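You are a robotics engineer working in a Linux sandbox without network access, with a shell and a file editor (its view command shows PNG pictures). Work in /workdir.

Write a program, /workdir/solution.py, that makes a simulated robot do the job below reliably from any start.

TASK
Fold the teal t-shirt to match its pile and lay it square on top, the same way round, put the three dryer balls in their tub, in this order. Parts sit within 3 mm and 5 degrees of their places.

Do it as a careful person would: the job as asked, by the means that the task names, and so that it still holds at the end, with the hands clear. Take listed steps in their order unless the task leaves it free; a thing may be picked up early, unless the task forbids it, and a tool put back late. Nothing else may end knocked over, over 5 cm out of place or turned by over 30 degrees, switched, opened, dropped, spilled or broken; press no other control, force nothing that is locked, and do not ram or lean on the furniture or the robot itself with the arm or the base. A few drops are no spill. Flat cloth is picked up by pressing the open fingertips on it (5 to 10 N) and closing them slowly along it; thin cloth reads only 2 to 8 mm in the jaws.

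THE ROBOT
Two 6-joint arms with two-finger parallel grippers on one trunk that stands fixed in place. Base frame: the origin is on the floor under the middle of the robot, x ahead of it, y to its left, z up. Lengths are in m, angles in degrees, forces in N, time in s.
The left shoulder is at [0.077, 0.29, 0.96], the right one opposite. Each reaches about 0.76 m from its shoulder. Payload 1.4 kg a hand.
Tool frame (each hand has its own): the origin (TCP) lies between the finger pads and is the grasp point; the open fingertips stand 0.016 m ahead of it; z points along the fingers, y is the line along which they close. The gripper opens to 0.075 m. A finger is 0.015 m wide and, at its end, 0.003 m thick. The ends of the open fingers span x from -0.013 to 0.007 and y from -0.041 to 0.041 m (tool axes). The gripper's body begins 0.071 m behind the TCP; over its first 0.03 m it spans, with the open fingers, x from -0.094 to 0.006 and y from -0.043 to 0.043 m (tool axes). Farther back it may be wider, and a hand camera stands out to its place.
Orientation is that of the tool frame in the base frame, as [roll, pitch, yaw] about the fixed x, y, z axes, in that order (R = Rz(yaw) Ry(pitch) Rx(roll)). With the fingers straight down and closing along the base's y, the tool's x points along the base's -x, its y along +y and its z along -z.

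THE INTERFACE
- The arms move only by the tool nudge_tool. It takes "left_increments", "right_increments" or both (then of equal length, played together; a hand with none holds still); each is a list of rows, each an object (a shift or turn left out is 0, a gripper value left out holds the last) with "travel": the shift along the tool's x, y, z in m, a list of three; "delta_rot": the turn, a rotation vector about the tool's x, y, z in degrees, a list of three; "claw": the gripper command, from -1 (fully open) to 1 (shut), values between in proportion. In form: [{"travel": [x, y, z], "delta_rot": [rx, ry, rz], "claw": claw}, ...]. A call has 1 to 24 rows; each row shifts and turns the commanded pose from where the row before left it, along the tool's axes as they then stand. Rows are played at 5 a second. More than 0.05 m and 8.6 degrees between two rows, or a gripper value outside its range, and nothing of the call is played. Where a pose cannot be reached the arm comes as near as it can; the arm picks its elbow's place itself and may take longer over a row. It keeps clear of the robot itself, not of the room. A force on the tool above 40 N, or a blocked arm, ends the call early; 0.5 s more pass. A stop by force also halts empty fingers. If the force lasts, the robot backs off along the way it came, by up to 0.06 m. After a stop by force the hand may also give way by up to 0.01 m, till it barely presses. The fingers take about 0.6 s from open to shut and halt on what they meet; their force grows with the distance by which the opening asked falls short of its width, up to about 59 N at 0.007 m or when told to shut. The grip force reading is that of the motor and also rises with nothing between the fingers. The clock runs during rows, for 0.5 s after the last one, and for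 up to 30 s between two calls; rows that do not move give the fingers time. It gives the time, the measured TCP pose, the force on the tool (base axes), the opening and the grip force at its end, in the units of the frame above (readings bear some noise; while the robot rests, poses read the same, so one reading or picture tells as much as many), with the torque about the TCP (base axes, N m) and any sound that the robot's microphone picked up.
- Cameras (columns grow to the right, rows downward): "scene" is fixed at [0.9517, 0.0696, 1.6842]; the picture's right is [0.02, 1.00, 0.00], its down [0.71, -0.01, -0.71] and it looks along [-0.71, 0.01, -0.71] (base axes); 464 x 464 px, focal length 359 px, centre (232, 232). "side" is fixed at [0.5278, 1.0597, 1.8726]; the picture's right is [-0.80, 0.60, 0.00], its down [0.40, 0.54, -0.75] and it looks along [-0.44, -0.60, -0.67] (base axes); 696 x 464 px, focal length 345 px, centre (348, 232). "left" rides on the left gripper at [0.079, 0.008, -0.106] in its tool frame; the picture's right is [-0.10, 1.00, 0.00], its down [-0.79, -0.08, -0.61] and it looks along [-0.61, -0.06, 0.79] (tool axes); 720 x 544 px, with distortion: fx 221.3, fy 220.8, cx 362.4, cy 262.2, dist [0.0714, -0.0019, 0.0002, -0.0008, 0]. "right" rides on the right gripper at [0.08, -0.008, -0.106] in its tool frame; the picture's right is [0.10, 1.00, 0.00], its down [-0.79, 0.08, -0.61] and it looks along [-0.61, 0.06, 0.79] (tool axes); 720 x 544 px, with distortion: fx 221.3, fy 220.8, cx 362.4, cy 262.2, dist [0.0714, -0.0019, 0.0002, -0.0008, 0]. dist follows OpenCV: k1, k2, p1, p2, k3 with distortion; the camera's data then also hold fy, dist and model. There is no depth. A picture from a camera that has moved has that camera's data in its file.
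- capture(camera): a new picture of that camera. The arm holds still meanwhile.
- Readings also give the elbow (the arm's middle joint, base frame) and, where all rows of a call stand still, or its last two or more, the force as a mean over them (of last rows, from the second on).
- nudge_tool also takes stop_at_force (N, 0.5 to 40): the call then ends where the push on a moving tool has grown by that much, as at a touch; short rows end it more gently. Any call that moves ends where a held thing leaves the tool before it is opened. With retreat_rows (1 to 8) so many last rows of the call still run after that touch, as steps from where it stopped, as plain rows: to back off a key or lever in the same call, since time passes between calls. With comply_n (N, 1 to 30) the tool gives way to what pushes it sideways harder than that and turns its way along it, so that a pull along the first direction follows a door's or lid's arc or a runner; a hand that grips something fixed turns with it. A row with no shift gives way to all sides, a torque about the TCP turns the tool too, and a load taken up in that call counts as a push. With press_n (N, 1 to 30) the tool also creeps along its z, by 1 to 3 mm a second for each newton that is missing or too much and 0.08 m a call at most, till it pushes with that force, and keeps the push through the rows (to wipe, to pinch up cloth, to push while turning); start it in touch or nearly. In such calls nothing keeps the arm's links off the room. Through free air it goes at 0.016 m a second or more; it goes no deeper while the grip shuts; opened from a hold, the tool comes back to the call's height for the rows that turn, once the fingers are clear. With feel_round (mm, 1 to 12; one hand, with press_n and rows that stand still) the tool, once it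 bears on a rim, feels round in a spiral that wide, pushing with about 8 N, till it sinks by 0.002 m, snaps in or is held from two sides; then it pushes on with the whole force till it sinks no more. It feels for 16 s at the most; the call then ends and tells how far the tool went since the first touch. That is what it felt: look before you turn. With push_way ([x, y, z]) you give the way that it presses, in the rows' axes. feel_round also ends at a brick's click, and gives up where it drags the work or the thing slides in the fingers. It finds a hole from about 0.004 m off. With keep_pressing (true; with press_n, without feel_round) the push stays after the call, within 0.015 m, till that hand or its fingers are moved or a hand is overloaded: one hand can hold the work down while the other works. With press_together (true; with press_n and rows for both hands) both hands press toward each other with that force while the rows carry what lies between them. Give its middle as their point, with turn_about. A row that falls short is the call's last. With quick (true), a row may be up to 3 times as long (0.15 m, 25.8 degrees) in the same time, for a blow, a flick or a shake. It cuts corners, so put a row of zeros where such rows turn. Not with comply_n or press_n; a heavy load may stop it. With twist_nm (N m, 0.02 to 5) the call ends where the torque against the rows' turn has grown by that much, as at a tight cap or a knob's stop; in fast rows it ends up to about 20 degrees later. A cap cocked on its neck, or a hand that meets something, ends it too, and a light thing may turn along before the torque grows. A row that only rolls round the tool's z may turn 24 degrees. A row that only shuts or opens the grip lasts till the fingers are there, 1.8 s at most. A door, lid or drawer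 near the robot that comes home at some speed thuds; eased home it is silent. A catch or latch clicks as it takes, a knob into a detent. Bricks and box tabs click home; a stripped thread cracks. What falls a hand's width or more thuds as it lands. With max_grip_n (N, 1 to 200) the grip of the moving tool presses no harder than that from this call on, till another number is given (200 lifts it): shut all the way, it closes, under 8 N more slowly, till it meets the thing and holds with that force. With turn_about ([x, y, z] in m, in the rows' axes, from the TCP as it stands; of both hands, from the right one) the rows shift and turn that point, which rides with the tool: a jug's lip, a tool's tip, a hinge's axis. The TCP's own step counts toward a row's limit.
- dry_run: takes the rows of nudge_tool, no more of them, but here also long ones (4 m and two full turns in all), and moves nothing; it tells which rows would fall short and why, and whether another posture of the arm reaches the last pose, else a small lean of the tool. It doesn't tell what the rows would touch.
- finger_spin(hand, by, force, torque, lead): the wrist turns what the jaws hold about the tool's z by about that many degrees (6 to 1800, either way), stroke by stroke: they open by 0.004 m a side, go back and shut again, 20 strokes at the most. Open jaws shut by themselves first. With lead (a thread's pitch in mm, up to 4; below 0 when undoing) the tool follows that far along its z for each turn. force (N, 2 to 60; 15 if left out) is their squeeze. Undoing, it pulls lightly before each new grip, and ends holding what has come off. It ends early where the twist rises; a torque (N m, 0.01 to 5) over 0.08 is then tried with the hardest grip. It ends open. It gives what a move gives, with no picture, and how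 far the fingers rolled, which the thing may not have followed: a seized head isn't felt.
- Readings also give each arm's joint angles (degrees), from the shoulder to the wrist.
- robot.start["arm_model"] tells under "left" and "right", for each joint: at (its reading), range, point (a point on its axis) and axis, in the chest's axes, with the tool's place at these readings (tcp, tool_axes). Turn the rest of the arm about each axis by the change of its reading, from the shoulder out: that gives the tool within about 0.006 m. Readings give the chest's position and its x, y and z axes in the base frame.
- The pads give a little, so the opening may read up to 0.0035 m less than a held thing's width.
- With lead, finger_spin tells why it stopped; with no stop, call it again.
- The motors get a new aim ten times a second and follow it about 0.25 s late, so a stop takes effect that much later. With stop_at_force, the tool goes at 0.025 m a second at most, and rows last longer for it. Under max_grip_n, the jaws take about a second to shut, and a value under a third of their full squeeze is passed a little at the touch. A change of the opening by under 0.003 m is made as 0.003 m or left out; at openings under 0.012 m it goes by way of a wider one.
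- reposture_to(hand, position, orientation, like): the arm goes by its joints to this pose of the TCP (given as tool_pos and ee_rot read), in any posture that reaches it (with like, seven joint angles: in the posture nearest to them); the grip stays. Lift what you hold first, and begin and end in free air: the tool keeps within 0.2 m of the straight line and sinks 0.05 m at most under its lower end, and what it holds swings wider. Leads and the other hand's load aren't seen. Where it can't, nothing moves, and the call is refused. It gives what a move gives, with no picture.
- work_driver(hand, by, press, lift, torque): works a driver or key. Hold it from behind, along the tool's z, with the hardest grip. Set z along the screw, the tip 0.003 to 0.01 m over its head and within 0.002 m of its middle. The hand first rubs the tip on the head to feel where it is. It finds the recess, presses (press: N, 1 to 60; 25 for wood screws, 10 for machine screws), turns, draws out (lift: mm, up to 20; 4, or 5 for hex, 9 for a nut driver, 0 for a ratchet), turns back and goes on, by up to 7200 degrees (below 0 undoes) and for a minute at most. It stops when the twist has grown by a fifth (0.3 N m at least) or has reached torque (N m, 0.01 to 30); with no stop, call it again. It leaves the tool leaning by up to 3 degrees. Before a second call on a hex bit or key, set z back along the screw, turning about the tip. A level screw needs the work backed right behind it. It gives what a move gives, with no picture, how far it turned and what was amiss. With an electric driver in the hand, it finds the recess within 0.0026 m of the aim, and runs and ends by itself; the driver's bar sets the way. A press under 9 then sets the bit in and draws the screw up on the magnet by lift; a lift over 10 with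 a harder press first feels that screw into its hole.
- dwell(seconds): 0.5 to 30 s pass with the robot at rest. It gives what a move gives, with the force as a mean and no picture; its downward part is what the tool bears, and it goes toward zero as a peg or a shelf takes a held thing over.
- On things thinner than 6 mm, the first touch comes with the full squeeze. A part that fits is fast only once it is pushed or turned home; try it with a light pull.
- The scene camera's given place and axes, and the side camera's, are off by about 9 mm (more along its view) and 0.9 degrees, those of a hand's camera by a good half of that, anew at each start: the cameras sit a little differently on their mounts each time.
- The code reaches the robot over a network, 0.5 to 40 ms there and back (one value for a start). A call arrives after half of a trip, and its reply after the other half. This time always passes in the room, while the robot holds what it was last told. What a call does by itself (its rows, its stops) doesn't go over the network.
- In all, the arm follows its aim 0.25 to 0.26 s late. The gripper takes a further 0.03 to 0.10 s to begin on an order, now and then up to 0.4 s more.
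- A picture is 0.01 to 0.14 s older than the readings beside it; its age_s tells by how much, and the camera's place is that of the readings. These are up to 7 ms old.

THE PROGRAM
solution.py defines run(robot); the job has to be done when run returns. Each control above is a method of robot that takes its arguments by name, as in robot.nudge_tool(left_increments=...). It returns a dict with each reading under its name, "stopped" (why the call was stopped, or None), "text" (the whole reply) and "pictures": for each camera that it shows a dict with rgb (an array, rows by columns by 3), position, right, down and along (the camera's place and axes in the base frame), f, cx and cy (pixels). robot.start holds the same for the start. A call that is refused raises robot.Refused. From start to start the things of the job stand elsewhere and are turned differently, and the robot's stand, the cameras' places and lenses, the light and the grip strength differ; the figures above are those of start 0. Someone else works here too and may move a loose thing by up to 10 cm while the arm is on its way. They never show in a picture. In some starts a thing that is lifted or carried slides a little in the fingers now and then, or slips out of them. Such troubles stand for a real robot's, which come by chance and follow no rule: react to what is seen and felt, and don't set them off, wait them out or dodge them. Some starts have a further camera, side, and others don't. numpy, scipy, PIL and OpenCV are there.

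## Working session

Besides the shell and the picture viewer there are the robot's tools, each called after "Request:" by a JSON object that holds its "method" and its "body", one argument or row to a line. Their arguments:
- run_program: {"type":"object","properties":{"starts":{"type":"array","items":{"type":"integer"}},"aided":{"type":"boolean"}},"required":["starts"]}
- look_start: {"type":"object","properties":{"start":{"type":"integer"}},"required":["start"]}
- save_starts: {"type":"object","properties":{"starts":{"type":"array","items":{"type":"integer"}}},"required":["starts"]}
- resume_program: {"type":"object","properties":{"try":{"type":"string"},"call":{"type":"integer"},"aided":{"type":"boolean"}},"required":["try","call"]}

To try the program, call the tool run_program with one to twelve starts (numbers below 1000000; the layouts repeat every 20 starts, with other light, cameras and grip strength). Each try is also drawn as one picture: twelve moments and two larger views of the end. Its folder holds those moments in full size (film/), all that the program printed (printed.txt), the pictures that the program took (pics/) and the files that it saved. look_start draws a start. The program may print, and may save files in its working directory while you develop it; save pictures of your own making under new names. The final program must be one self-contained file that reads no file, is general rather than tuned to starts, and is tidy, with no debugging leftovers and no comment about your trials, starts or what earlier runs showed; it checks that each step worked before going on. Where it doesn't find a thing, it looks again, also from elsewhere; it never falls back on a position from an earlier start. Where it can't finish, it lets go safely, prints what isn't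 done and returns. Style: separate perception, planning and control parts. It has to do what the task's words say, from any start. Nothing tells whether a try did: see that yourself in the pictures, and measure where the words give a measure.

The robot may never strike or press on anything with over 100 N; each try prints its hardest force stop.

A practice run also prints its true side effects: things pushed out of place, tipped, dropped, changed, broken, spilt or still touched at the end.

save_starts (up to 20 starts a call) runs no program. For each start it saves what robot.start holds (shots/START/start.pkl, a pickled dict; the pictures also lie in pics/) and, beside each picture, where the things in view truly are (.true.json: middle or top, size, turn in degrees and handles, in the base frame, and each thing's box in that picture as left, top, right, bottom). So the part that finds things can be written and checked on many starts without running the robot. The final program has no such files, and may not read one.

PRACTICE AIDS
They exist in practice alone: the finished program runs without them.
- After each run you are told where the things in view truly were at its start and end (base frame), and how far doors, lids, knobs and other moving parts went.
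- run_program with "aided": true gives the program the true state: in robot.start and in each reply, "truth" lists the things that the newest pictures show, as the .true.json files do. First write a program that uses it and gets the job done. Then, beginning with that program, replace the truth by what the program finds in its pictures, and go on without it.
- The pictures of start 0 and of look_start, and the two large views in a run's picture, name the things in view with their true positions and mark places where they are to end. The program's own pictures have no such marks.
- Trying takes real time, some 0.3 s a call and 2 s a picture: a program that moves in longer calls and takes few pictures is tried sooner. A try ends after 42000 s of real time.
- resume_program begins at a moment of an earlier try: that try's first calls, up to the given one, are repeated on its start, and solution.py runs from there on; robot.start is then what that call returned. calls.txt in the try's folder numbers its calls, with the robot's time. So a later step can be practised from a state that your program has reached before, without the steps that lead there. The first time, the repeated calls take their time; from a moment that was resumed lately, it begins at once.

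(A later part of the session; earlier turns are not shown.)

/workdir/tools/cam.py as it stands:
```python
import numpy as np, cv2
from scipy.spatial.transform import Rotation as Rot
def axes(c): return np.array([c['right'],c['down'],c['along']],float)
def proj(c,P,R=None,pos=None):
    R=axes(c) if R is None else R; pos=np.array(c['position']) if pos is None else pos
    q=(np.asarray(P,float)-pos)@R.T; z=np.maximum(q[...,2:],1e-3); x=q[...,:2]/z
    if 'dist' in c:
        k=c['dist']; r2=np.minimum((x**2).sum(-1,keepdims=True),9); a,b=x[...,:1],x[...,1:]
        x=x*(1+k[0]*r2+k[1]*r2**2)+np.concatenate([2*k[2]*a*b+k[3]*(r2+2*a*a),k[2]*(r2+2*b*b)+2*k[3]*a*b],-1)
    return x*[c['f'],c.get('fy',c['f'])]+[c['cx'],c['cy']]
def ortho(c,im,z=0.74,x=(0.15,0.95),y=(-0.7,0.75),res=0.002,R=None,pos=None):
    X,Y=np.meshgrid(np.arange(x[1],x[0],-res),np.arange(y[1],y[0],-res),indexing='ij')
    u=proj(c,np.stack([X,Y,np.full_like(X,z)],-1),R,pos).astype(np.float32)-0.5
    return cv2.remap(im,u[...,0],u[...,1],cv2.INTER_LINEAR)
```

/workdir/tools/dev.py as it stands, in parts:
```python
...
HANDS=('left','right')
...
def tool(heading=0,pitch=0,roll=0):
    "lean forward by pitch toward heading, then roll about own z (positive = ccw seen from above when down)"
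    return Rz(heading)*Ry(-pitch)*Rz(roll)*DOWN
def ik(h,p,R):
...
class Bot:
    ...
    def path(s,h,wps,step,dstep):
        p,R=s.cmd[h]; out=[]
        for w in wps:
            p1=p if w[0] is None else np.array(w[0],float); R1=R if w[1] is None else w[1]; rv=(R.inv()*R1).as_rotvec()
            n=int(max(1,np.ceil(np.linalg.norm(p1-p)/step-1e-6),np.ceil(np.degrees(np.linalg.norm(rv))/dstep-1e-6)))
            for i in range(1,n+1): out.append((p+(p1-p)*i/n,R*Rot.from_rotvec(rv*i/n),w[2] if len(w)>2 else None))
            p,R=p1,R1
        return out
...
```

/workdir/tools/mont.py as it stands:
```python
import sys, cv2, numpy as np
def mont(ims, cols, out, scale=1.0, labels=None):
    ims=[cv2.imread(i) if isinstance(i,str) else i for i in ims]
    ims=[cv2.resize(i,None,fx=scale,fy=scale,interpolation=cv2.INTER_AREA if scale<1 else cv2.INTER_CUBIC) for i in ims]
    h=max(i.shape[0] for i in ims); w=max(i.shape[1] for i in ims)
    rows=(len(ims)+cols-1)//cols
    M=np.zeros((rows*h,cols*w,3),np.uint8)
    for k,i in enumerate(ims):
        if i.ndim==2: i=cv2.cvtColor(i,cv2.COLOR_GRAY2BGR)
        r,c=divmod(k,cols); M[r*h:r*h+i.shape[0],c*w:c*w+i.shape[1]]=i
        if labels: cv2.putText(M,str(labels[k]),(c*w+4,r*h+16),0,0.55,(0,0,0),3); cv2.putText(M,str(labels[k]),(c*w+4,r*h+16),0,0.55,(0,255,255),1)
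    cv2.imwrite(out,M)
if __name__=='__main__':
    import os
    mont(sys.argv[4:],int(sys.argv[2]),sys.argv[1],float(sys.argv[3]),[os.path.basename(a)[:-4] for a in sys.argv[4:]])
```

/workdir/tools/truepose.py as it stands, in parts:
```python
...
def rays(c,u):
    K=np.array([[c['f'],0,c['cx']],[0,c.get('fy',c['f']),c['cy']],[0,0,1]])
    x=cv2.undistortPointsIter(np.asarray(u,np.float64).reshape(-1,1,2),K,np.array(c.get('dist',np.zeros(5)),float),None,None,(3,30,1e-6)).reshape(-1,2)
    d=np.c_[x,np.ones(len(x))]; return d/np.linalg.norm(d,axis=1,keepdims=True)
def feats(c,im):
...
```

View /workdir/runs/005_start2/film.png

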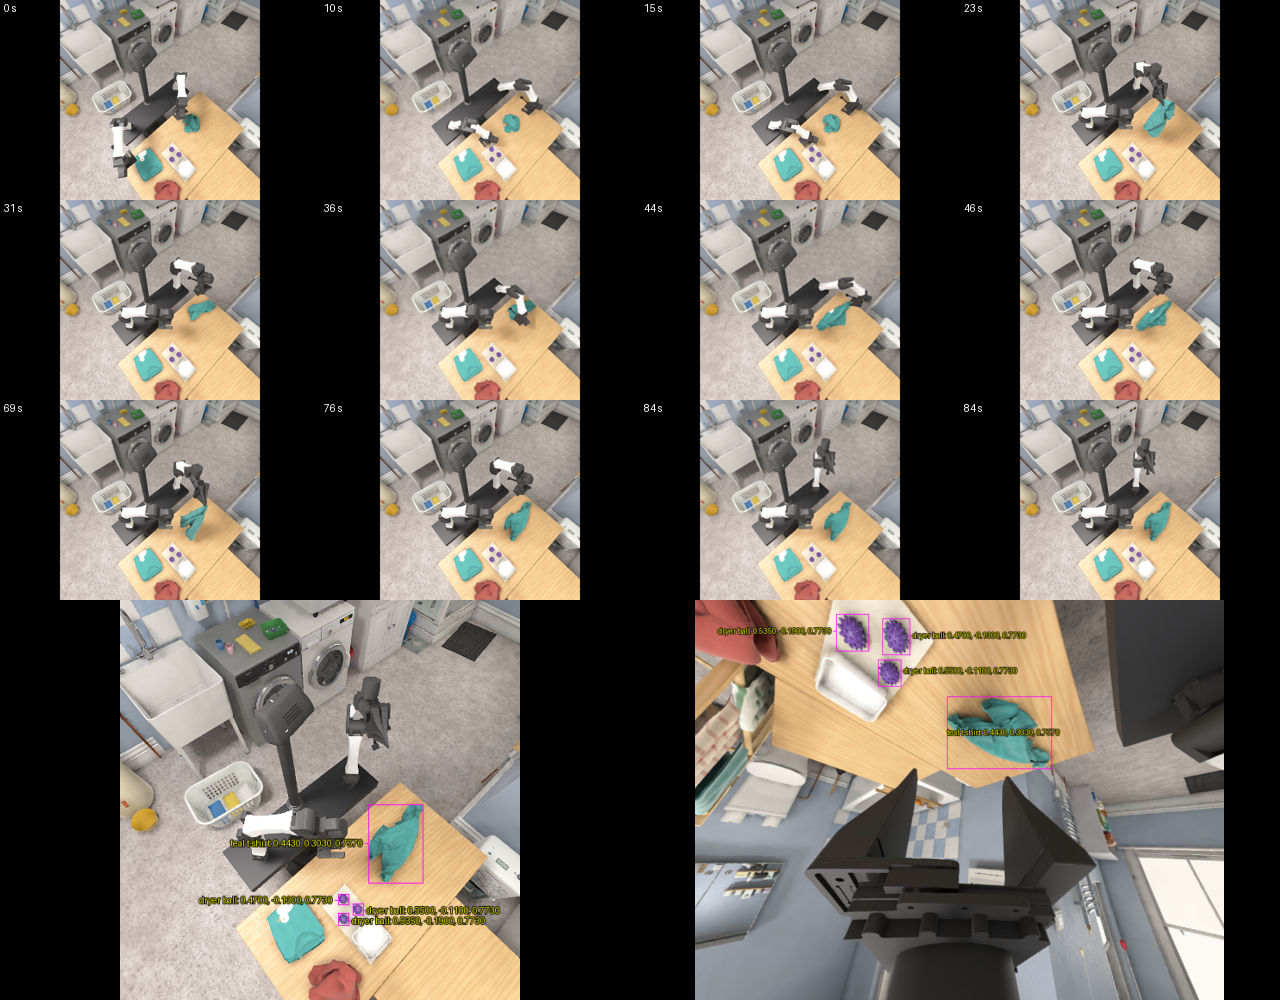

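```bash
cd /workdir; ls start0 start0/pics view; cat start0/pics/000_scene.true.json 2>/dev/null | head -c 5000; ls runs/005_start2/my
```

```text
start0:
pics

start0/pics:
000_left.json
000_left.png
000_right.json
000_right.png
000_scene.json
000_scene.png
000_side.json
000_side.png

view:
a.png
all.png
002_left_cal0.jpg
003_right_cal0.jpg
005_left_cal1.jpg
006_right_cal1.jpg
008_left_cal2.jpg
009_right_cal2.jpg
011_left_cal3.jpg
012_right_cal3.jpg
014_left_cal4.jpg
015_right_cal4.jpg
023_left_touch.jpg
024_right_touch.jpg
025_scene_touch.jpg
026_side_touch.jpg
032_side_hang.jpg
033_scene_hang.jpg
034_right_hang.jpg
038_side_laid0.jpg
039_scene_laid0.jpg
040_right_laid0.jpg
041_left_laid0.jpg
044_left_above.jpg
046_left_pinched.jpg
048_side_hang.jpg
049_scene_hang.jpg
050_right_hang.jpg
054_side_laid1.jpg
055_scene_laid1.jpg
056_right_laid1.jpg
057_left_laid1.jpg
060_left_above.jpg
062_left_pinched.jpg
064_side_hang.jpg
065_scene_hang.jpg
066_right_hang.jpg
070_side_laid2.jpg
071_scene_laid2.jpg
072_right_laid2.jpg
073_left_laid2.jpg
076_left_above.jpg
078_left_pinched.jpg
080_side_hang.jpg
081_scene_hang.jpg
082_right_hang.jpg
```

```bash
cd /workdir; python tools/mont.py view/a.png 3 0.75 runs/005_start2/my/{002_left_cal0,003_right_cal0,011_left_cal3,057_left_laid1,060_left_above,062_left_pinched}.jpg
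python - <<'E'
import pickle,numpy as np
from scipy.spatial.transform import Rotation as Rot
for s in (1,2):
    L=pickle.load(open(f'/workdir/runs/005_start{s}/log.pkl','rb')); t=0
    for e in L:
        if e['name']=='nudge_tool':
            a=e['args']; n=len(a.get('left_increments',a.get('right_increments')))
            c=e.get('cmd'); R=Rot.from_euler('xyz',e['left_ee_rot'],degrees=True)
            print(s,e['n'],e['note'],n,'dt=%.1f real=%.0f'%(e['t']-t,e['real']),np.round((np.array(e['left_tool_pos'])-c['left'][0])*1000).astype(int),np.round(np.degrees((R*Rot.from_rotvec(c['left'][1]).inv()).as_rotvec()),1),e['left_force'],e['left_gripper_width'],e['stopped'] or '',[l for l in e['text'].split('\n') if not l.startswith(('t:','left_','right_','chest','left joints','right joints'))][:2]); t=e['t']
E
```

```text
1 1 cal0 4 dt=0.8 real=3 [ -26 -122  -98] [-1.  20.6 -0.2] [-3.0, 3.0, -3.1] 0.075  ['left hand out of reach, approached as far as the arm can: row 1 (row 1: joint 4 at its end (1 is at the shoulder); short by 0.05 m and 6.0 degrees)']
1 4 cal1 3 dt=1.1 real=4 [ -57 -121 -146] [-0.1 20.8  0.1] [-1.9, 0.5, -3.3] 0.075  []
1 7 cal2 4 dt=1.5 real=48 [-124 -121 -139] [-0.7 20.6  0.1] [-0.2, -0.3, 0.0] 0.075  []
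1 10 cal3 4 dt=1.4 real=56 [-121 -123  -96] [-0.3 20.9 -0.2] [-3.3, 5.2, 0.2] 0.075  []
1 13 cal4 4 dt=1.4 real=36 [-138 -125 -182] [-0.4 23.7 -0.6] [-6.2, 4.4, 5.2] 0.0748  []
1 16 totouch 5 dt=1.6 real=58 [ -96 -162  -11] [-1.2 14.8 -2.7] [0.7, -1.0, 0.4] 0.075 stopped in row 5 (right hand): the force on the tool passed its limit at 94 N (the readings are from after the stop); the commanded pose is now the measured one ["right hand out of reach, approached as far as the arm can: row 4 (row 4: the arm would meet the robot's body; short by 0.033 m and 0.0 degrees)", 'stops so far: 1, the hardest at 94 N']
1 17 z0.77 7 dt=1.9 real=83 [-6  2 -1] [0.2 0.6 0.3] [-3.0, -1.4, 0.4] 0.075  ['stops so far: 1, the hardest at 94 N']
1 18 z0.76 3 dt=1.1 real=52 [-5  2  4] [0.2 0.7 0.3] [-1.1, -0.6, 3.0] 0.0748  ['stops so far: 1, the hardest at 94 N']
1 19 z0.755 3 dt=1.1 real=54 [-5  2  8] [0.2 0.8 0.3] [-1.9, -1.4, 6.3] 0.0748  ['stops so far: 1, the hardest at 94 N']
1 20 z0.75 3 dt=1.2 real=57 [-6  2 13] [0.1 0.8 0.4] [-3.6, -1.8, 6.0] 0.0748  ['stops so far: 1, the hardest at 94 N']
1 21 z0.745 3 dt=1.1 real=47 [-6  2 17] [0.2 0.8 0.4] [-3.5, -1.7, 9.7] 0.0748  ['stops so far: 1, the hardest at 94 N']
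1 22 z0.74 3 dt=1.1 real=57 [-6  3 21] [0.4 0.9 0.4] [-3.5, -2.7, 11.3] 0.0748  ['stops so far: 1, the hardest at 94 N']
1 27 up 4 dt=1.5 real=45 [-4  4 -3] [0.3 1.2 0.4] [-4.2, -2.6, -4.7] 0.075  ['stops so far: 1, the hardest at 94 N']
1 28 overheap 3 dt=1.2 real=4 [-1  4  0] [0.3 1.1 0.5] [0.3, -0.4, 0.3] 0.075  ['stops so far: 1, the hardest at 94 N']
1 29 heap 4 dt=1.4 real=21 [-4  6  2] [0.7 0.4 0.4] [0.7, -1.0, 4.7] 0.075  ['stops so far: 1, the hardest at 94 N']
1 30 shut 1 dt=1.9 real=89 [-6  3  0] [-0.   0.5  0.4] [0.7, 0.8, -0.5] 0.007  ['stops so far: 1, the hardest at 94 N']
1 31 lift 11 dt=2.7 real=102 [  3   6 -11] [0.  1.7 1.1] [3.9, -2.1, 7.3] 0.0069  ['stops so far: 1, the hardest at 94 N']
1 35 lay 17 dt=4.1 real=143 [-6  0  3] [-0.3  0.5 -0.5] [-9.4, -6.5, 2.1] 0.0067  ['stops so far: 1, the hardest at 94 N']
1 36 open 1 dt=0.9 real=31 [-6  2  0] [-0.2  0.5 -0.1] [2.6, 2.6, -0.6] 0.0484  ['stops so far: 1, the hardest at 94 N']
1 37 rise 5 dt=1.6 real=40 [ 0  8 -7] [-0.5  0.7  1.2] [1.6, -1.9, 3.4] 0.0484  ['left hand out of reach, approached as far as the arm can: row 5 (row 5: joint 4 at its end (1 is at the shoulder); short by 0.012 m and 1.0 degrees)', 'stops so far: 1, the hardest at 94 N']
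1 42 to 2 dt=1.1 real=3 [ -3   3 -13] [-0.6  1.4  1.1] [-1.6, 0.2, -2.6] 0.0484  ['stops so far: 1, the hardest at 94 N']
1 43 above 1 dt=0.8 real=2 [ -3   2 -15] [-0.6  1.5  1.2] [2.5, -0.2, 2.0] 0.0484  ['stops so far: 1, the hardest at 94 N']
1 45 down 4 dt=1.8 real=51 [-3  4  9] [-0.1  1.   1.4] [-1.4, -2.1, 16.5] 0.0505  ['stops so far: 1, the hardest at 94 N']
1 46 shut 1 dt=1.2 real=50 [-3 17  8] [2.8 1.4 1.6] [-1.5, 0.6, 15.7] 0.0022  ['stops so far: 1, the hardest at 94 N']
1 48 lift 10 dt=2.5 real=85 [ 14  16 -19] [0.2 2.6 1.9] [-5.8, 1.0, -11.8] 0.0021  ['stops so far: 1, the hardest at 94 N']
1 52 lay 17 dt=4.1 real=122 [-10   8 -13] [-0.6  0.8  0.9] [-8.5, -6.4, 1.2] 0.0021  ['stops so far: 1, the hardest at 94 N']
1 53 open 1 dt=1.1 real=35 [-10   8 -13] [-0.5  1.   1. ] [-3.2, -1.7, 0.4] 0.0488  ['stops so far: 1, the hardest at 94 N']
1 54 rise 5 dt=1.5 real=44 [ 4  6 -7] [-0.5  0.7  1.1] [-3.2, 1.2, -5.8] 0.0488  ['stops so far: 1, the hardest at 94 N']
1 59 to 3 dt=1.3 real=9 [-16  38  19] [-0.8 -7.1  1. ] [-10.4, 3.7, -5.3] 0.0488  ['left hand out of reach, approached as far as the arm can: row 3 (row 3: joint 4 at its end (1 is at the shoulder); short by 0.062 m and 6.0 degrees)', 'stops so far: 1, the hardest at 94 N']
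1 60 above 1 dt=0.8 real=2 [-24  42  25] [ 0.  -4.7  1.2] [2.6, -1.0, 2.8] 0.0488  ['stops so far: 1, the hardest at 94 N']
1 62 down 4 dt=1.3 real=18 [-15  40  31] [-0.1 -5.2  1.1] [-1.7, 0.1, 1.4] 0.0488  ['stops so far: 1, the hardest at 94 N']
1 63 shut 1 dt=5.5 real=157 [-16  40  29] [-0.3 -5.1  1.2] [-2.3, 0.4, 1.7] 0.0019  ['stops so far: 1, the hardest at 94 N']
1 65 lift 9 dt=2.4 real=47 [-74  45  14] [ 0.2 -3.6  1.4] [-1.5, 3.4, -9.1] 0.0019  ['stops so far: 1, the hardest at 94 N']
1 69 lay 17 dt=4.0 real=63 [-31  36  20] [-0.6 -4.9  0.9] [-5.9, -6.2, 0.4] 0.0019  ['stops so far: 1, the hardest at 94 N']
1 70 open 1 dt=1.0 real=18 [-29  39  20] [-0.3 -5.2  1. ] [-2.6, -3.0, 0.6] 0.0484  ['stops so far: 1, the hardest at 94 N']
1 71 rise 5 dt=1.5 real=8 [-47  53  -5] [-0.9 -3.8  2.9] [0.7, -1.7, 3.9] 0.0484  ['left hand out of reach, approached as far as the arm can: row 5 (row 5: joint 4 at its end (1 is at the shoulder); short by 0.025 m and 2.0 degrees)', 'stops so far: 1, the hardest at 94 N']
1 76 to 3 dt=1.3 real=3 [-22  55  -5] [-1.1 -3.6  3. ] [2.1, -0.4, 1.8] 0.0484  ['stops so far: 1, the hardest at 94 N']
1 77 above 1 dt=0.7 real=2 [-20  55  -6] [-0.7 -3.1  3. ] [2.5, 0.6, 1.8] 0.0484  ['stops so far: 1, the hardest at 94 N']
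1 79 down 4 dt=1.4 real=13 [-9 53 11] [-0.9 -4.   3.1] [-0.3, -0.6, -0.3] 0.0484 stopped in row 4 (left hand): the force on the tool passed its limit at 68 N (the readings are from after the stop); the commanded pose is now the measured one ['stops so far: 2, the hardest at 94 N', 'stopped in row 4 (left hand): the force on the tool passed its limit at 68 N (the readings are from after the stop); the commanded pose is now the measured one']
1 80 shut 1 dt=5.6 real=100 [-1  0  0] [-0.1  0.1  0.1] [1.4, -1.8, 0.6] 0.0025  ['stops so far: 2, the hardest at 94 N']
1 82 lift 9 dt=2.4 real=40 [ 3  3 -6] [0.4 1.3 0.4] [4.4, -0.6, 7.5] 0.0024  ['stops so far: 2, the hardest at 94 N']
2 1 cal0 4 dt=1.4 real=4 [ 3 -5 -3] [-0.3 -1.3 -0.2] [1.9, -0.3, 2.4] 0.0751  []
2 4 cal1 3 dt=1.1 real=3 [-1 -6 -7] [0.4 0.3 0.6] [-0.2, 0.5, -1.5] 0.0751  []
2 7 cal2 4 dt=1.4 real=4 [-3 -2 -5] [-0.1  0.2  0.8] [0.5, 0.9, -0.9] 0.0751  []
2 10 cal3 4 dt=1.4 real=5 [ 3 -3 -8] [-0.7 -0.5 -0.1] [-5.3, 4.5, -1.8] 0.0751  []
2 13 cal4 4 dt=1.4 real=5 [ 1 -1 -4] [-0.  -0.1 -0. ] [5.8, -2.0, 1.9] 0.0751  []
2 16 totouch 5 dt=1.5 real=5 [ -7   1 -12] [-0.3  0.9  0.7] [-3.3, -1.8, -0.3] 0.0751  []
2 17 z0.77 3 dt=1.1 real=3 [ 0  2 -1] [ 0.2 -0.6  0.5] [0.7, 0.1, 1.2] 0.0751  []
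2 18 z0.76 3 dt=1.2 real=3 [-1  1 -2] [ 0.1 -0.2  0.4] [-0.1, 0.8, 0.6] 0.0751  []
2 19 z0.755 3 dt=1.1 real=4 [-1  1  1] [ 0.1 -0.2  0.4] [-0.9, 0.2, 2.0] 0.0751  []
2 20 z0.75 3 dt=1.1 real=4 [0 1 6] [ 0.1 -0.2  0.3] [-2.3, 0.0, 4.8] 0.0748  []
2 21 z0.745 3 dt=1.1 real=4 [ 0  1 11] [ 0.1 -0.2  0.3] [-3.0, -0.3, 6.5] 0.0748  []
2 22 z0.74 3 dt=1.1 real=4 [-1  1 16] [ 0.1 -0.2  0.3] [-3.7, -0.4, 8.4] 0.0748  []
2 27 up 4 dt=1.4 real=4 [ 0 -1 -4] [-0.1  0.3  0.3] [-2.5, -0.9, -3.1] 0.0751  []
2 28 overheap 3 dt=1.2 real=3 [ 0 -5 -6] [-0.7 -0.5 -0.4] [0.7, -0.3, -1.0] 0.0751  []
2 29 heap 3 dt=1.1 real=17 [ 1 -6  2] [-0.6 -0.1 -0.2] [-6.4, 0.6, 1.2] 0.0751  []
2 30 shut 1 dt=2.5 real=117 [ 1 -4  0] [-0.3  0.  -0.1] [-2.1, 0.0, 0.3] 0.0052  []
2 31 lift 8 dt=2.1 real=99 [ 4  3 -8] [0.3 1.4 0.6] [-0.3, 3.4, -5.5] 0.0052  []
2 35 lay 17 dt=4.0 real=176 [ 0 -3 -1] [-0.5  0.2 -0.4] [-9.3, -6.8, 0.5] 0.0052  []
2 36 open 1 dt=2.3 real=88 [-1 -4  0] [-0.8  0.2 -1. ] [0.3, -0.2, 0.2] 0.0484  []
2 37 rise 5 dt=1.5 real=58 [ 5  7 -4] [-0.6 -0.   0.2] [-2.0, 1.3, -7.7] 0.0484  ['left hand out of reach, approached as far as the arm can: row 5 (row 5: joint 4 at its end (1 is at the shoulder); short by 0.011 m and 1.0 degrees)']
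2 42 to 3 dt=1.2 real=4 [ -3  10 -17] [0.1 1.7 0.7] [-6.5, 1.1, -3.2] 0.0484  []
2 43 above 1 dt=0.8 real=2 [  1   5 -12] [-0.   0.9  0.7] [4.8, -1.2, 0.2] 0.0484  []
2 45 down 10 dt=3.3 real=90 [ 6 14 13] [ 2.3 -0.3  0.5] [0.9, 0.7, 12.6] 0.0049  []
2 47 lift 9 dt=2.3 real=64 [ 12  12 -16] [-0.1  2.3  1.1] [-4.8, 4.0, -13.0] 0.0046  []
2 51 lay 17 dt=4.0 real=97 [ -8   1 -10] [-0.7  1.   0.2] [-8.0, -5.4, 1.8] 0.0046  []
2 52 open 1 dt=1.8 real=49 [-8  0 -9] [-0.9  1.1 -0.4] [1.3, 0.2, 0.2] 0.049  []
2 53 rise 5 dt=1.6 real=34 [ 3  6 -4] [-0.3 -0.7  0.5] [2.1, 3.2, 1.4] 0.049  []
2 58 to 3 dt=1.4 real=3 [  1   8 -20] [0.6 1.4 0.7] [-6.2, 5.9, -4.6] 0.049  []
2 59 above 1 dt=0.7 real=2 [ -2   8 -16] [0.5 1.1 1.1] [2.7, -2.7, 1.1] 0.049  []
2 61 down 10 dt=18.0 real=512 [ 3  7 11] [0.1 0.3 0.5] [-1.8, 1.6, 9.9] 0.0035  []
2 63 lift 10 dt=2.8 real=78 [  9  13 -18] [0.3 1.9 1.3] [4.5, -1.4, 8.7] 0.0035  []
2 67 lay 17 dt=4.1 real=83 [ -7   4 -12] [-0.7  0.7  0.3] [-9.2, -6.2, 2.5] 0.0035  []
2 68 open 1 dt=1.5 real=27 [ -7   3 -12] [-0.8  0.8  0.2] [0.3, -0.2, 0.7] 0.0481  []
2 69 rise 5 dt=1.6 real=28 [  5   8 -11] [-0.4 -0.4  0.3] [1.3, -0.1, 4.1] 0.0481  []
2 74 to 4 dt=1.2 real=4 [-82  85  57] [  0.1 -10.2   0.8] [-4.2, 1.8, -4.6] 0.0481  ['left hand out of reach, approached as far as the arm can: row 3 (row 3: joint 4 at its end (1 is at the shoulder); short by 0.048 m and 4.0 degrees)']
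2 75 above 1 dt=0.7 real=2 [-74  91  63] [ -0.1 -10.8   1. ] [6.3, -2.4, 2.1] 0.0513  []
2 77 down 10 dt=3.0 real=7 [-52  88  70] [ -0.2 -10.8   0.8] [-2.6, 0.1, 0.7] 0.0  []
2 79 lift 10 dt=2.5 real=6 [-171   84   34] [ -0.6 -10.2  -0.4] [1.4, 3.5, 5.1] 0.0  []
```

View /workdir/view/a.png

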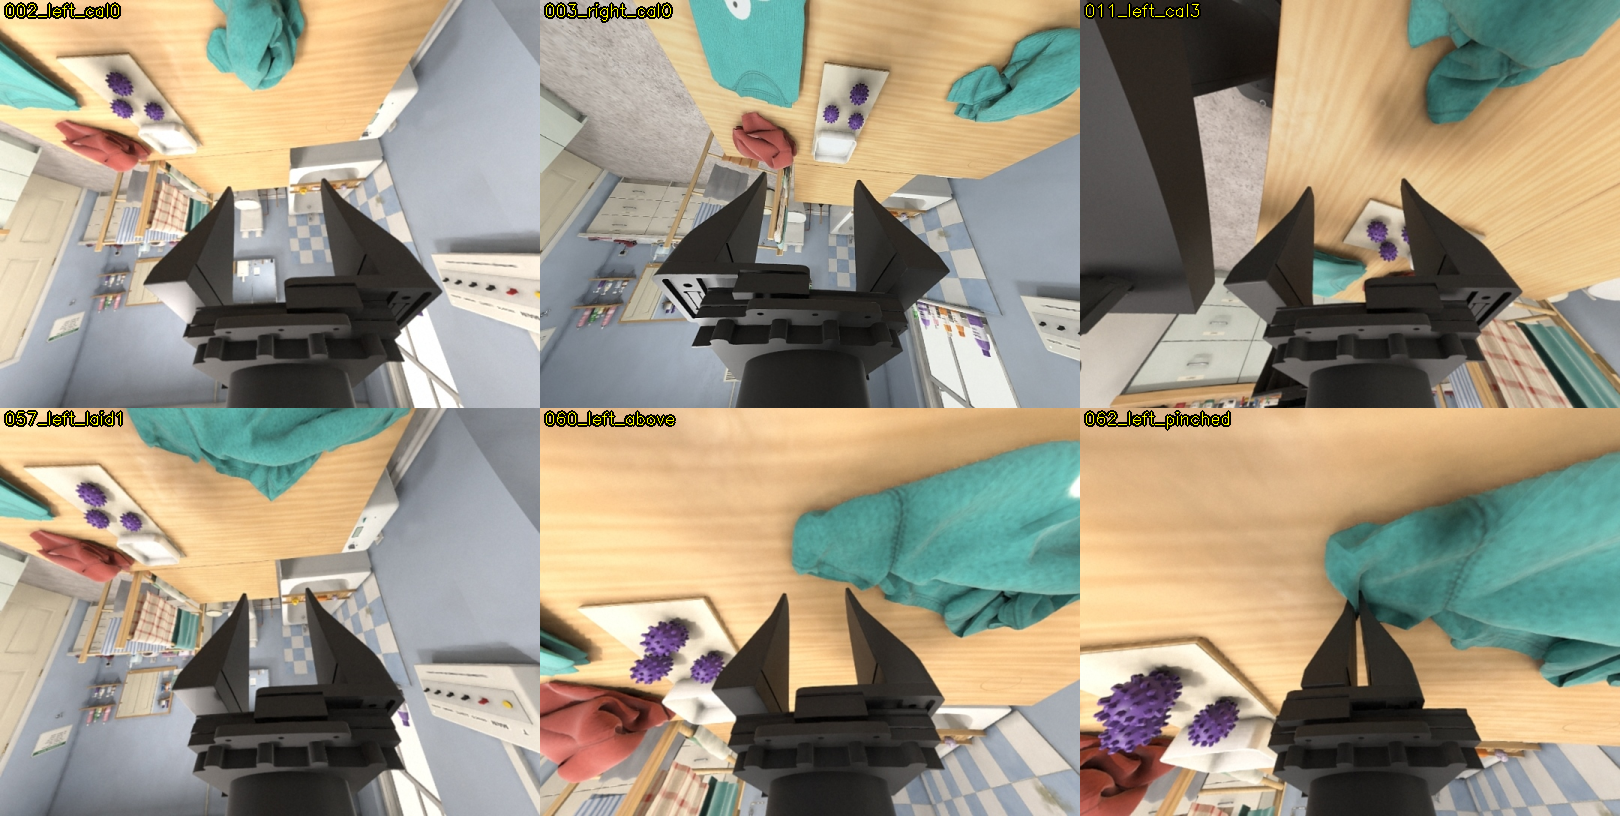

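```bash
cd /workdir; cat > tools/viewsearch.py <<'E'
import sys; sys.path.insert(0,'/workdir/tools')
from dev import *; from cam import *
from scipy.optimize import differential_evolution
CAM={'left':(np.array((0.0792,0.0079,-0.1066)),np.array([(-0.095,0.9954,0.0012),(-0.7872,-0.0744,-0.6122),(-0.6094,-0.0592,0.7907)])),
'right':(np.array((0.0794,-0.007,-0.1063)),np.array([(0.0989,0.9952,0.0015),(-0.786,0.079,-0.6132),(-0.6103,0.0594,0.79)]))}
K=dict(f=221.3,fy=220.8,cx=362.4,cy=262.2,dist=[0.0714,-0.0019,0.0002,-0.0008,0])
m=np.ones((544,720),np.uint8); cv2.fillPoly(m,[np.array([(295,228),(430,228),(595,370),(595,544),(150,544),(150,370)])],0)
D=cv2.distanceTransform(np.pad(m,1),cv2.DIST_L2,5)[1:-1,1:-1]
def score(v,h,box,det=False):
    p=v[:3]; R=tool(v[3],v[4],v[5]); q,sl,ma=ik(h,p,R)
    pos=p+R.apply(CAM[h][0]); A=R.apply(CAM[h][1])
    X,Y=np.meshgrid(np.linspace(box[0],box[1],12),np.linspace(box[2],box[3],14)); P=np.stack([X,Y,X*0+.74],-1).reshape(-1,3)
    u=proj(K,P,A,pos); ux=proj(K,P+[.001,0,0],A,pos)-u; uy=proj(K,P+[0,.001,0],A,pos)-u
    ins=(u[:,0]>0)&(u[:,0]<719)&(u[:,1]>0)&(u[:,1]<543); ui=np.clip(u,0,[719,543]).astype(int)
    d=D[ui[:,1],ui[:,0]]*ins; vis=np.clip(d/25,0,1)
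    sv=np.linalg.svd(np.stack([ux,uy],-1),compute_uv=False)[:,1]
    obl=np.degrees(np.arctan2(np.linalg.norm(P[:,:2]-pos[:2],axis=1),pos[2]-.74))
    if det: return dict(p=p.round(3),ang=v[3:].round(0),cam=pos.round(3),q=q.round(0),vis=(d>0).mean().round(2),vis25=vis.mean().round(2),mmpx=np.percentile(1/sv[d>0],[50,100]).round(1),obl=np.percentile(obl,[50,100]).round(0))
    return -(vis*(1+0.3*np.minimum(sv,.6)-0.002*obl)).mean()+20*max(0,0.015-sl)+0.1*max(0,5-ma)+20*max(0,0.24-p[0])+20*max(0,0.22-pos[0])
if __name__=='__main__':
  for h,box in (('left',(0.18,0.76,-0.12,0.62)),('right',(0.18,0.76,-0.12,0.62)),('right',(0.2,0.8,-0.62,0.05))):
    for seed in range(3):
        r=differential_evolution(score,[(0.24,0.7),(-0.8,0.8),(0.95,1.5),(-180,180),(0,110),(-180,180)],args=(h,box),seed=seed,maxiter=70,popsize=10,polish=False)
        print(h,round(r.fun,3),score(r.x,h,box,True))
E
time python tools/viewsearch.py
```

```text
left -0.887 {'p': array([0.243, 0.658, 0.985]), 'ang': array([ -20.,   49., -162.]), 'cam': array([0.221, 0.684, 1.114]), 'q': array([ 85.,  35.,  79.,  82., -47., -87.]), 'vis': np.float64(0.92), 'vis25': np.float32(0.88), 'mmpx': array([2.5, 3.2]), 'obl': array([56., 69.])}
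left -0.873 {'p': array([0.24 , 0.032, 1.133]), 'ang': array([ -10.,   37., -170.]), 'cam': array([0.239, 0.037, 1.266]), 'q': array([-80.,  -4.,  88.,  82.,  35., 105.]), 'vis': np.float64(0.86), 'vis25': np.float32(0.82), 'mmpx': array([2.2, 2.4]), 'obl': array([38., 56.])}
left -0.797 {'p': array([0.32 , 0.592, 0.953]), 'ang': array([-36.,  52.,  -6.]), 'cam': array([0.222, 0.682, 0.956]), 'q': array([ 64.,  31.,  79.,  83., -51., 111.]), 'vis': np.float64(0.89), 'vis25': np.float32(0.85), 'mmpx': array([ 6. , 18.8]), 'obl': array([68., 77.])}
right -0.936 {'p': array([ 0.321, -0.317,  1.129]), 'ang': array([44., 58., 30.]), 'cam': array([ 0.264, -0.437,  1.129]), 'q': array([-29., -22., 100.,  77.,  54., -90.]), 'vis': np.float64(0.99), 'vis25': np.float32(0.99), 'mmpx': array([ 5.9, 15.4]), 'obl': array([62., 72.])}
right -0.93 {'p': array([ 0.398, -0.309,  1.066]), 'ang': array([66., 54., 12.]), 'cam': array([ 0.365, -0.437,  1.067]), 'q': array([-20.,   6.,  86.,  82.,  54., -95.]), 'vis': np.float64(1.0), 'vis25': np.float32(0.99), 'mmpx': array([ 6.5, 17.1]), 'obl': array([66., 74.])}
right -0.935 {'p': array([ 0.352, -0.33 ,  1.124]), 'ang': array([48., 58., 27.]), 'cam': array([ 0.298, -0.452,  1.124]), 'q': array([-28., -12.,  93.,  78.,  55., -92.]), 'vis': np.float64(0.99), 'vis25': np.float32(0.99), 'mmpx': array([ 6. , 15.5]), 'obl': array([63., 72.])}
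right -0.793 {'p': array([ 0.323, -0.039,  0.962]), 'ang': array([-38.,  49.,  -6.]), 'cam': array([0.22 , 0.044, 0.971]), 'q': array([ 60.,  24.,  85.,  80., -49., 109.]), 'vis': np.float64(0.86), 'vis25': np.float32(0.84), 'mmpx': array([ 5. , 15.2]), 'obl': array([65., 75.])}
right -0.801 {'p': array([ 0.323, -0.029,  0.964]), 'ang': array([-38.,  50.,  -8.]), 'cam': array([0.221, 0.056, 0.972]), 'q': array([ 61.,  26.,  82.,  83., -49., 112.]), 'vis': np.float64(0.86), 'vis25': np.float32(0.85), 'mmpx': array([ 5. , 15.4]), 'obl': array([66., 75.])}
right -0.912 {'p': array([ 0.247, -0.67 ,  1.046]), 'ang': array([  7.,  45., 167.]), 'cam': array([ 0.229, -0.683,  1.177]), 'q': array([-84.,  24.,  78.,  79.,  45., 102.]), 'vis': np.float64(0.91), 'vis25': np.float32(0.89), 'mmpx': array([2.3, 2.4]), 'obl': array([51., 65.])}
real	0m14.193s
user	0m14.289s
sys	0m0.064s
```

```bash
cd /workdir; cat > tools/manh_test.py <<'E'
import sys; sys.path.insert(0,'/workdir/tools')
from dev import *; from cam import *; import truepose as tp, glob
LSD=cv2.createLineSegmentDetector()
def manhattan(c,im):
    seg=LSD.detect(cv2.cvtColor(im,cv2.COLOR_BGR2GRAY))[0].reshape(-1,4)+0.5
    L=np.hypot(seg[:,0]-seg[:,2],seg[:,1]-seg[:,3]); mid=(seg[:,:2]+seg[:,2:])/2
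    hand=(mid[:,1]>228)&(np.abs(mid[:,0]-365)<75+(mid[:,1]-228)*1.2)&(np.abs(mid[:,0]-365)<235)
    k=(L>14)&~hand; seg=seg[k]; L=L[k]
    a=tp.rays(c,seg[:,:2])@axes(c); b=tp.rays(c,seg[:,2:])@axes(c)
    n=np.cross(a,b); n/=np.linalg.norm(n,axis=1,keepdims=True)
    sig=0.004+0.35/L**1.0*0.5
    g=np.radians(np.arange(-8,8.1,1.33)); G=np.stack(np.meshgrid(g,g,g),-1).reshape(-1,3)
    r=np.abs(np.einsum('gij,nj->gni',Rot.from_rotvec(G).as_matrix(),n)).min(-1)
    sc=(np.exp(-0.5*(r/0.02)**2)*L).sum(1); E=Rot.from_rotvec(G[sc.argmax()])
    for s in (3,2,1.5,1,1,1,1,1):
        m=E.apply(n); j=np.abs(m).argmin(1); e=np.eye(3)[j]; r=(m*e).sum(1); J=np.cross(m,e)
        w=1/sig**2/(1+(r/(s*sig))**2)**2
        H=(J*w[:,None]).T@J; E=Rot.from_rotvec(-np.linalg.solve(H+np.eye(3)*100,(J*w[:,None]).T@r))*E
    return E,np.degrees(np.sqrt(np.diag(np.linalg.inv(H)))),len(n)
if __name__=='__main__':
  for st in (2,4,6,13):
    d=f'/workdir/runs/005_start{st}/'
    for e in pickle.load(open(d+'log.pkl','rb')):
        if e['name']=='capture' and e['args']['camera'] in HANDS and (e['note'][:3]=='cal' or e['note'] in('laid0','laid1','above') and e['args']['camera']=='left'):
            im=cv2.imread(d+e['file']); t=time.time(); E,sd,n=manhattan(e['cam'],im); t=time.time()-t
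            x,cnt,rb=tp.fit(e['cam'],im)
            print(st,e['file'][3:-4].ljust(18),np.degrees(E.as_rotvec()).round(1),sd.round(2),n,'| diff',np.degrees(E.as_rotvec()-x[:3]).round(1),(x[3:]*1000).round(0),cnt,len(rb))
E
python tools/manh_test.py
```

```text
2 002_left_cal0      [ 0.2 -1.6 -0.3] [0.12 0.08 0.15] 230 | diff [-0.1 -0.3  0.4] [-0.  1. -2.] [0, 92, 44, 35] 3
2 003_right_cal0     [-0.1  2.7  0.8] [0.12 0.1  0.16] 226 | diff [-0.   0.4  0.6] [-3. -2.  2.] [0, 63, 40, 91] 3
2 005_left_cal1      [ 0.5 -1.7 -0.1] [0.1  0.09 0.13] 234 | diff [ 0.2 -0.6  0.8] [ 0.  0. -1.] [1, 0, 85, 121] 3
2 006_right_cal1     [1.9 2.5 0.5] [0.08 0.11 0.15] 263 | diff [-0.   0.6  0.4] [-0. -1. -0.] [0, 56, 33, 80] 3
2 008_left_cal2      [ 0.7 -1.6 -0.5] [0.24 0.13 0.16] 199 | diff [ 0.1 -0.4  0.2] [-2. -2. -5.] [0, 142, 42, 0] 1
2 009_right_cal2     [-0.8  4.5  0.5] [0.18 0.37 0.15] 175 | diff [-0.1  3.   0.3] [ 1. -3. -3.] [190, 40, 56, 0] 3
2 011_left_cal3      [-0.5 -1.9 -0.7] [0.15 0.17 0.19] 83 | diff [-0.9 -0.5  1.2] [-2. -0. -3.] [89, 0, 0, 0] 2
2 012_right_cal3     [0.4 2.6 0.2] [0.16 0.15 0.14] 187 | diff [-0.3  0.2  0.6] [ 2.  1. -1.] [0, 0, 0, 49] 3
2 014_left_cal4      [ 0.7 -1.4 -0.1] [0.09 0.09 0.16] 297 | diff [-0.1 -0.7  1.1] [-0.  0.  0.] [0, 0, 69, 0] 1
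2 015_right_cal4     [0.7 3.  0.4] [0.1  0.09 0.16] 269 | diff [0.1 1.1 0.1] [ 1. -1. -1.] [0, 0, 47, 108] 2
2 041_left_laid0     [ 0.5 -1.5 -0.2] [0.11 0.08 0.15] 216 | diff [-0.1 -0.2  0.4] [ 0.  1. -2.] [0, 75, 43, 29] 3
2 044_left_above     [-0.3 -1.8 -0.7] [0.23 0.14 0.27] 152 | diff [-1.  -0.9  0.5] [ 0. -1. -4.] [0, 86, 11, 0] 1
2 057_left_laid1     [ 0.5 -1.5 -0.3] [0.11 0.08 0.13] 229 | diff [-0.  -0.2  0.2] [ 0.  0. -3.] [0, 94, 43, 28] 3
2 060_left_above     [ 0.7 -1.7 -0.5] [0.17 0.16 0.29] 145 | diff [-0.3 -1.5  1.2] [-0.  0. -0.] [0, 27, 59, 0] 1
2 076_left_above     [ 0.6 -1.4 -0.8] [0.14 0.12 0.2 ] 209 | diff [-0.  -0.5  0.3] [-0.  0. -4.] [0, 77, 46, 0] 3
4 002_left_cal0      [4.1 4.  0.1] [0.12 0.09 0.14] 236 | diff [-0.3  0.4 -0.2] [-1.  2.  0.] [0, 100, 36, 37] 3
4 003_right_cal0     [ 1.  -3.7  0.2] [0.12 0.1  0.18] 241 | diff [-0.5 -0.4  0.5] [-1. -0. -0.] [0, 60, 40, 5] 3
4 005_left_cal1      [ 6.5  4.6 -0.1] [0.1  0.09 0.12] 235 | diff [-0.2  0.3 -0.2] [ 1.  5. -1.] [78, 0, 96, 117] 3
4 006_right_cal1     [-0.2 -3.3 -0. ] [0.1  0.13 0.15] 235 | diff [ 0.6 -0.9  0.4] [-0. -0.  0.] [0, 0, 0, 6] 3
4 008_left_cal2      [ 2.6  5.1 -1.6] [0.2  0.16 0.19] 169 | diff [-0.  10.7  7.8] [-1.  3.  7.] [0, 147, 0, 0] 1
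4 009_right_cal2     [ 1.6 -3.7  0.1] [0.15 0.2  0.14] 174 | diff [-0.9 -1.3  0.2] [-1.  2. -5.] [260, 52, 36, 0] 3
4 011_left_cal3      [ 6.3  1.2 -1.7] [0.13 0.19 0.16] 126 | diff [ 6.8  4.6 -5.5] [1. 0. 0.] [0, 0, 0, 0] 1
4 012_right_cal3     [ 0.1 -4.1 -0.2] [0.14 0.15 0.16] 177 | diff [ 0.1 -1.6 -0.4] [-2. -1. -0.] [0, 0, 0, 83] 3
4 014_left_cal4      [4.8 4.1 0.7] [0.09 0.08 0.16] 294 | diff [0.3 0.4 0.9] [ 3.  6. -3.] [0, 0, 86, 0] 2
4 015_right_cal4     [ 0.5 -3.7  0.1] [0.11 0.1  0.18] 218 | diff [-0.1 -2.2  1. ] [ 1. -1.  4.] [0, 0, 0, 77] 3
4 041_left_laid0     [2.9 4.8 0.2] [0.13 0.08 0.13] 235 | diff [-0.1  0.3 -0.1] [-2.  2.  0.] [0, 98, 39, 31] 3
4 044_left_above     [ 3.   4.8 -2.3] [0.24 0.17 0.27] 150 | diff [ 3.   4.8 -2.3] [ 0. -0.  0.] [0, 0, 0, 0] 0
4 058_left_laid1     [2.7 4.9 0.1] [0.12 0.08 0.12] 233 | diff [-0.1  0.3 -0.1] [-2.  1.  0.] [0, 97, 40, 29] 3
4 061_left_above     [ 4.8  3.7 -1.5] [0.17 0.14 0.21] 137 | diff [ 0.5  0.7 -1.2] [-0.  0. -1.] [0, 0, 0, 0] 1
4 078_left_above     [ 4.7  4.1 -1.3] [0.17 0.12 0.21] 192 | diff [0.6 0.9 0.1] [-0.  7.  4.] [0, 86, 39, 0] 2
6 002_left_cal0      [ 1.7  0.5 -2.4] [0.13 0.08 0.14] 219 | diff [-0.6 -0.  -0. ] [-2.  1.  2.] [0, 94, 44, 0] 3
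6 003_right_cal0     [ 2.2  0.6 -1.4] [0.11 0.11 0.16] 234 | diff [-0.5 -0.5  0.4] [-2. -1. -0.] [0, 58, 41, 0] 3
6 005_left_cal1      [ 1.9 -0.2 -2.2] [0.12 0.09 0.13] 239 | diff [-0.4 -0.1  0.1] [2. 4. 2.] [92, 0, 88, 0] 3
6 006_right_cal1     [ 1.8 -0.2 -1.8] [0.09 0.14 0.16] 232 | diff [-0.2 -0.7  0.2] [-3. -4.  0.] [0, 50, 28, 63] 3
6 008_left_cal2      [-0.5 -0.  -2.6] [0.26 0.13 0.14] 168 | diff [-1.2 -0.4 -0.5] [-1.  1.  3.] [0, 154, 35, 0] 1
6 009_right_cal2     [ 1.2  0.7 -2.2] [0.12 0.13 0.15] 173 | diff [0.1 0.4 0.1] [-6.  2. -2.] [315, 18, 65, 94] 1
6 011_left_cal3      [-0.  -0.1 -2.3] [0.15 0.18 0.19] 141 | diff [-1.3  0.4  0.1] [1. 1. 1.] [74, 0, 0, 0] 2
6 012_right_cal3     [ 1.1 -0.7 -2.3] [0.14 0.16 0.15] 177 | diff [ 1.4 -0.2 -0.5] [-4.  0.  5.] [158, 0, 0, 16] 3
6 014_left_cal4      [ 2.5  0.2 -1.9] [0.09 0.1  0.16] 266 | diff [-0.6  0.2 -0.1] [ 0.  3. -0.] [0, 0, 78, 0] 2
6 015_right_cal4     [ 2.   0.6 -1.2] [0.1  0.11 0.18] 276 | diff [ 1.1  0.1 -0.1] [-4.  0.  3.] [0, 0, 0, 44] 2
6 041_left_laid0     [ 1.5  0.4 -1.9] [0.13 0.09 0.14] 199 | diff [-0.5 -0.   0.2] [-2.  1.  2.] [0, 94, 41, 0] 3
6 044_left_above     [ 0.3  0.2 -2.9] [0.2  0.15 0.17] 130 | diff [-0.3 -0.1 -0.5] [-2.  1.  3.] [72, 15, 0, 0] 1
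6 058_left_laid1     [ 1.3  0.2 -2.2] [0.15 0.09 0.14] 231 | diff [-0.6 -0.1  0.1] [-2.  1.  2.] [0, 99, 42, 13] 3
6 061_left_above     [ 0.7  0.5 -2.7] [0.15 0.13 0.2 ] 195 | diff [-0.5  0.1 -0.5] [-2.  4. -1.] [0, 0, 0, 0] 3
6 078_left_above     [ 0.9  0.6 -2.8] [0.19 0.16 0.21] 138 | diff [-0.1 -1.3 -1.8] [-0. -0. -0.] [0, 0, 0, 0] 1
13 002_left_cal0      [-2.1  0.2  1.2] [0.12 0.08 0.14] 214 | diff [-0.2 -0.3  0.4] [-4.  3.  4.] [0, 117, 28, 68] 3
13 003_right_cal0     [-1.9  1.7  1.6] [0.12 0.11 0.17] 179 | diff [0.2 0.5 0.1] [ 1. -1. -0.] [10, 53, 42, 99] 3
13 005_left_cal1      [-1.5  1.   1.9] [0.12 0.09 0.15] 220 | diff [-0.5 -0.3  0.4] [-0.  5.  2.] [91, 0, 65, 104] 3
13 006_right_cal1     [-0.2  3.   2.1] [0.11 0.2  0.22] 173 | diff [0.  0.6 0.6] [ 3.  3. -3.] [0, 52, 33, 118] 3
13 008_left_cal2      [-2.  -0.7  2.5] [0.3  0.16 0.23] 100 | diff [-1.6  2.5  2.7] [ 0. -0.  0.] [0, 139, 3, 0] 0
13 009_right_cal2     [-2.6  0.6  2.7] [0.17 0.2  0.12] 128 | diff [-0.3  0.4  0. ] [  6.   3. -10.] [321, 0, 74, 7] 1
13 011_left_cal3      [-1.2  0.5  2.8] [0.19 0.14 0.18] 100 | diff [-1.6 -0.1  0.8] [-0.  0.  0.] [86, 0, 0, 0] 0
13 012_right_cal3     [-0.7  1.8  2.6] [0.22 0.23 0.18] 113 | diff [-1.3  1.8  0.4] [ 2.  1. -1.] [119, 0, 0, 93] 0
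13 014_left_cal4      [-1.5  1.2  1.2] [0.1  0.08 0.24] 245 | diff [-0.4 -0.3  0.2] [-4. 10.  1.] [0, 0, 63, 0] 3
13 015_right_cal4     [-1.5  2.6  1.8] [0.11 0.12 0.21] 178 | diff [-0.8 -1.1  1.4] [ 1. -3.  4.] [0, 0, 0, 136] 3
13 041_left_laid0     [-2.5 -0.4  1. ] [0.11 0.08 0.13] 231 | diff [-0.2 -0.3  0.3] [-2.  1.  2.] [0, 92, 42, 8] 3
13 044_left_above     [-1.8  0.1  2. ] [0.21 0.19 0.15] 165 | diff [-0.  -0.5 -0.1] [-1.  3.  2.] [330, 0, 0, 0] 1
13 058_left_laid1     [-2.7 -0.3  1.1] [0.11 0.08 0.12] 247 | diff [-0.3 -0.2  0.4] [-2.  1.  2.] [0, 86, 43, 0] 3
13 061_left_above     [-1.6  0.7  2. ] [0.18 0.12 0.18] 250 | diff [-0.4 -0.1  0.2] [-4.  2.  5.] [0, 80, 38, 0] 3
13 078_left_above     [-2.1  0.1  1.5] [0.24 0.15 0.28] 215 | diff [-2.1  0.1  1.5] [0. 0. 0.] [0, 0, 0, 0] 0
```

```bash
cd /workdir; cat > tools/manh_test2.py <<'E'
from manh_test import *
for st in (2,4,6,8,10,13):
    d=f'/workdir/runs/005_start{st}/'; out={'left':[],'right':[]}
    for e in pickle.load(open(d+'log.pkl','rb')):
        if e['name']=='capture' and e['args']['camera'] in HANDS and (e['note'][:3]=='cal' or e['note'] in('laid0','above')):
            im=cv2.imread(d+e['file']); c=e['cam']; E,sd,n=manhattan(c,im)
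            _,B=tp.feats(c,im); p=np.array(c['position']); er=[]
            for dd,a in B:
                dd=E.apply(dd@axes(c)); P=p+dd*(0.773-p[2])/dd[2]; j=np.linalg.norm(tp.BALLS-P,axis=1).argmin()
                T=tp.BALLS[j]-p; dist=np.linalg.norm(T)
                if 0.6<a/(np.pi*(0.0225/dist)**2)<1.2 and np.linalg.norm(P-tp.BALLS[j])<0.06: er.append(np.r_[(P-tp.BALLS[j])[:2],np.linalg.norm(np.cross(T,dd)),dist])
            if len(er)>=2: m=np.mean(er,0); out[e['args']['camera']].append(f"{e['note']}:({m[0]*1000:.0f},{m[1]*1000:.0f}|{m[2]*1000:.0f}@{m[3]:.2f})")
    for h in HANDS: print(st,h[0],*out[h])
E
cd tools; python manh_test2.py
```

```text
2 l cal0:(9,-3|7@0.68) cal1:(9,2|9@0.53) cal3:(18,-9|14@0.43) laid0:(8,-3|6@0.72)
2 r cal0:(-5,4|6@0.56) cal1:(-7,0|7@0.54) cal2:(-25,3|19@0.37) cal3:(-7,-2|6@0.43) cal4:(-6,2|6@0.31) laid0:(-5,0|4@0.53)
4 l cal0:(-2,-6|6@0.68) cal1:(-3,-9|9@0.53) laid0:(-2,-1|3@0.71) above:(-10,14|10@0.44)
4 r cal0:(5,-1|4@0.57) cal1:(7,12|9@0.54) cal2:(21,-4|14@0.37) cal3:(18,9|13@0.44) cal4:(7,2|7@0.31) laid0:(10,-12|14@0.52)
6 l cal0:(4,-8|6@0.69) cal1:(-1,-6|6@0.53) cal3:(1,-11|8@0.43) laid0:(5,-5|5@0.71) above:(2,-11|7@0.36)
6 r cal0:(6,0|5@0.57) cal1:(7,5|6@0.55) cal3:(11,8|7@0.44) cal4:(4,4|4@0.31) laid0:(8,-0|7@0.52)
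8 l cal0:(1,-7|5@0.66) cal1:(-2,-6|6@0.50) cal4:(-3,-8|6@0.34) laid0:(2,-8|6@0.68) above:(1,-9|6@0.38)
8 r cal0:(-0,-0|1@0.55) cal1:(-3,-3|3@0.51) cal2:(3,-4|4@0.36) cal3:(10,5|8@0.41) cal4:(-2,1|3@0.28) laid0:(1,-7|7@0.51)
10 l cal0:(18,6|17@0.58) cal1:(23,6|20@0.40) laid0:(9,4|9@0.71)
10 r cal0:(8,9|8@0.56) laid0:(2,8|8@0.54)
13 l cal0:(8,-0|7@0.64) cal1:(6,-8|7@0.47) cal4:(7,-12|7@0.31) laid0:(8,-2|7@0.72) above:(5,-0|4@0.45)
13 r cal0:(-6,2|6@0.57) cal1:(-11,0|10@0.56) cal4:(-7,-3|6@0.33) laid0:(-5,-0|4@0.53)
```

```bash
cd /workdir; python - <<'E'
import sys; sys.path.insert(0,'tools')
from mont import *; import pickle, glob
from cam import *
from scipy.spatial.transform import Rotation as Rot
T=[]
for st in (2,4,6,8,10,13):
    d=f'/workdir/runs/005_start{st}/'; L=pickle.load(open(d+'log.pkl','rb'))
    for h in('left','right'):
        E=[e for e in L if e['name']=='capture' and e['args']['camera']==h and e['note'][:3]=='cal']
        ims=np.array([cv2.imread(d+e['file']) for e in E]); im=ims.max(0)
        e=E[0]; R=Rot.from_euler('xyz',e['read'][h+'_ee_rot'],degrees=True); p=np.array(e['read'][h+'_tool_pos'])
        P=p+R.apply([[x,y,0.016] for y in(-0.041,-0.0375,0.0375,0.041) for x in(-0.013,0.007)]); u=proj(e['cam'],P)
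        c=cv2.resize(im[215:275,280:445],None,fx=3,fy=3,interpolation=cv2.INTER_CUBIC)
        for a in u: cv2.circle(c,(int((a[0]-280)*3),int((a[1]-215)*3)),2,(0,0,255),-1)
        T.append(c)
mont(T,3,'view/a.png')
E
```

```text
(no output)
```

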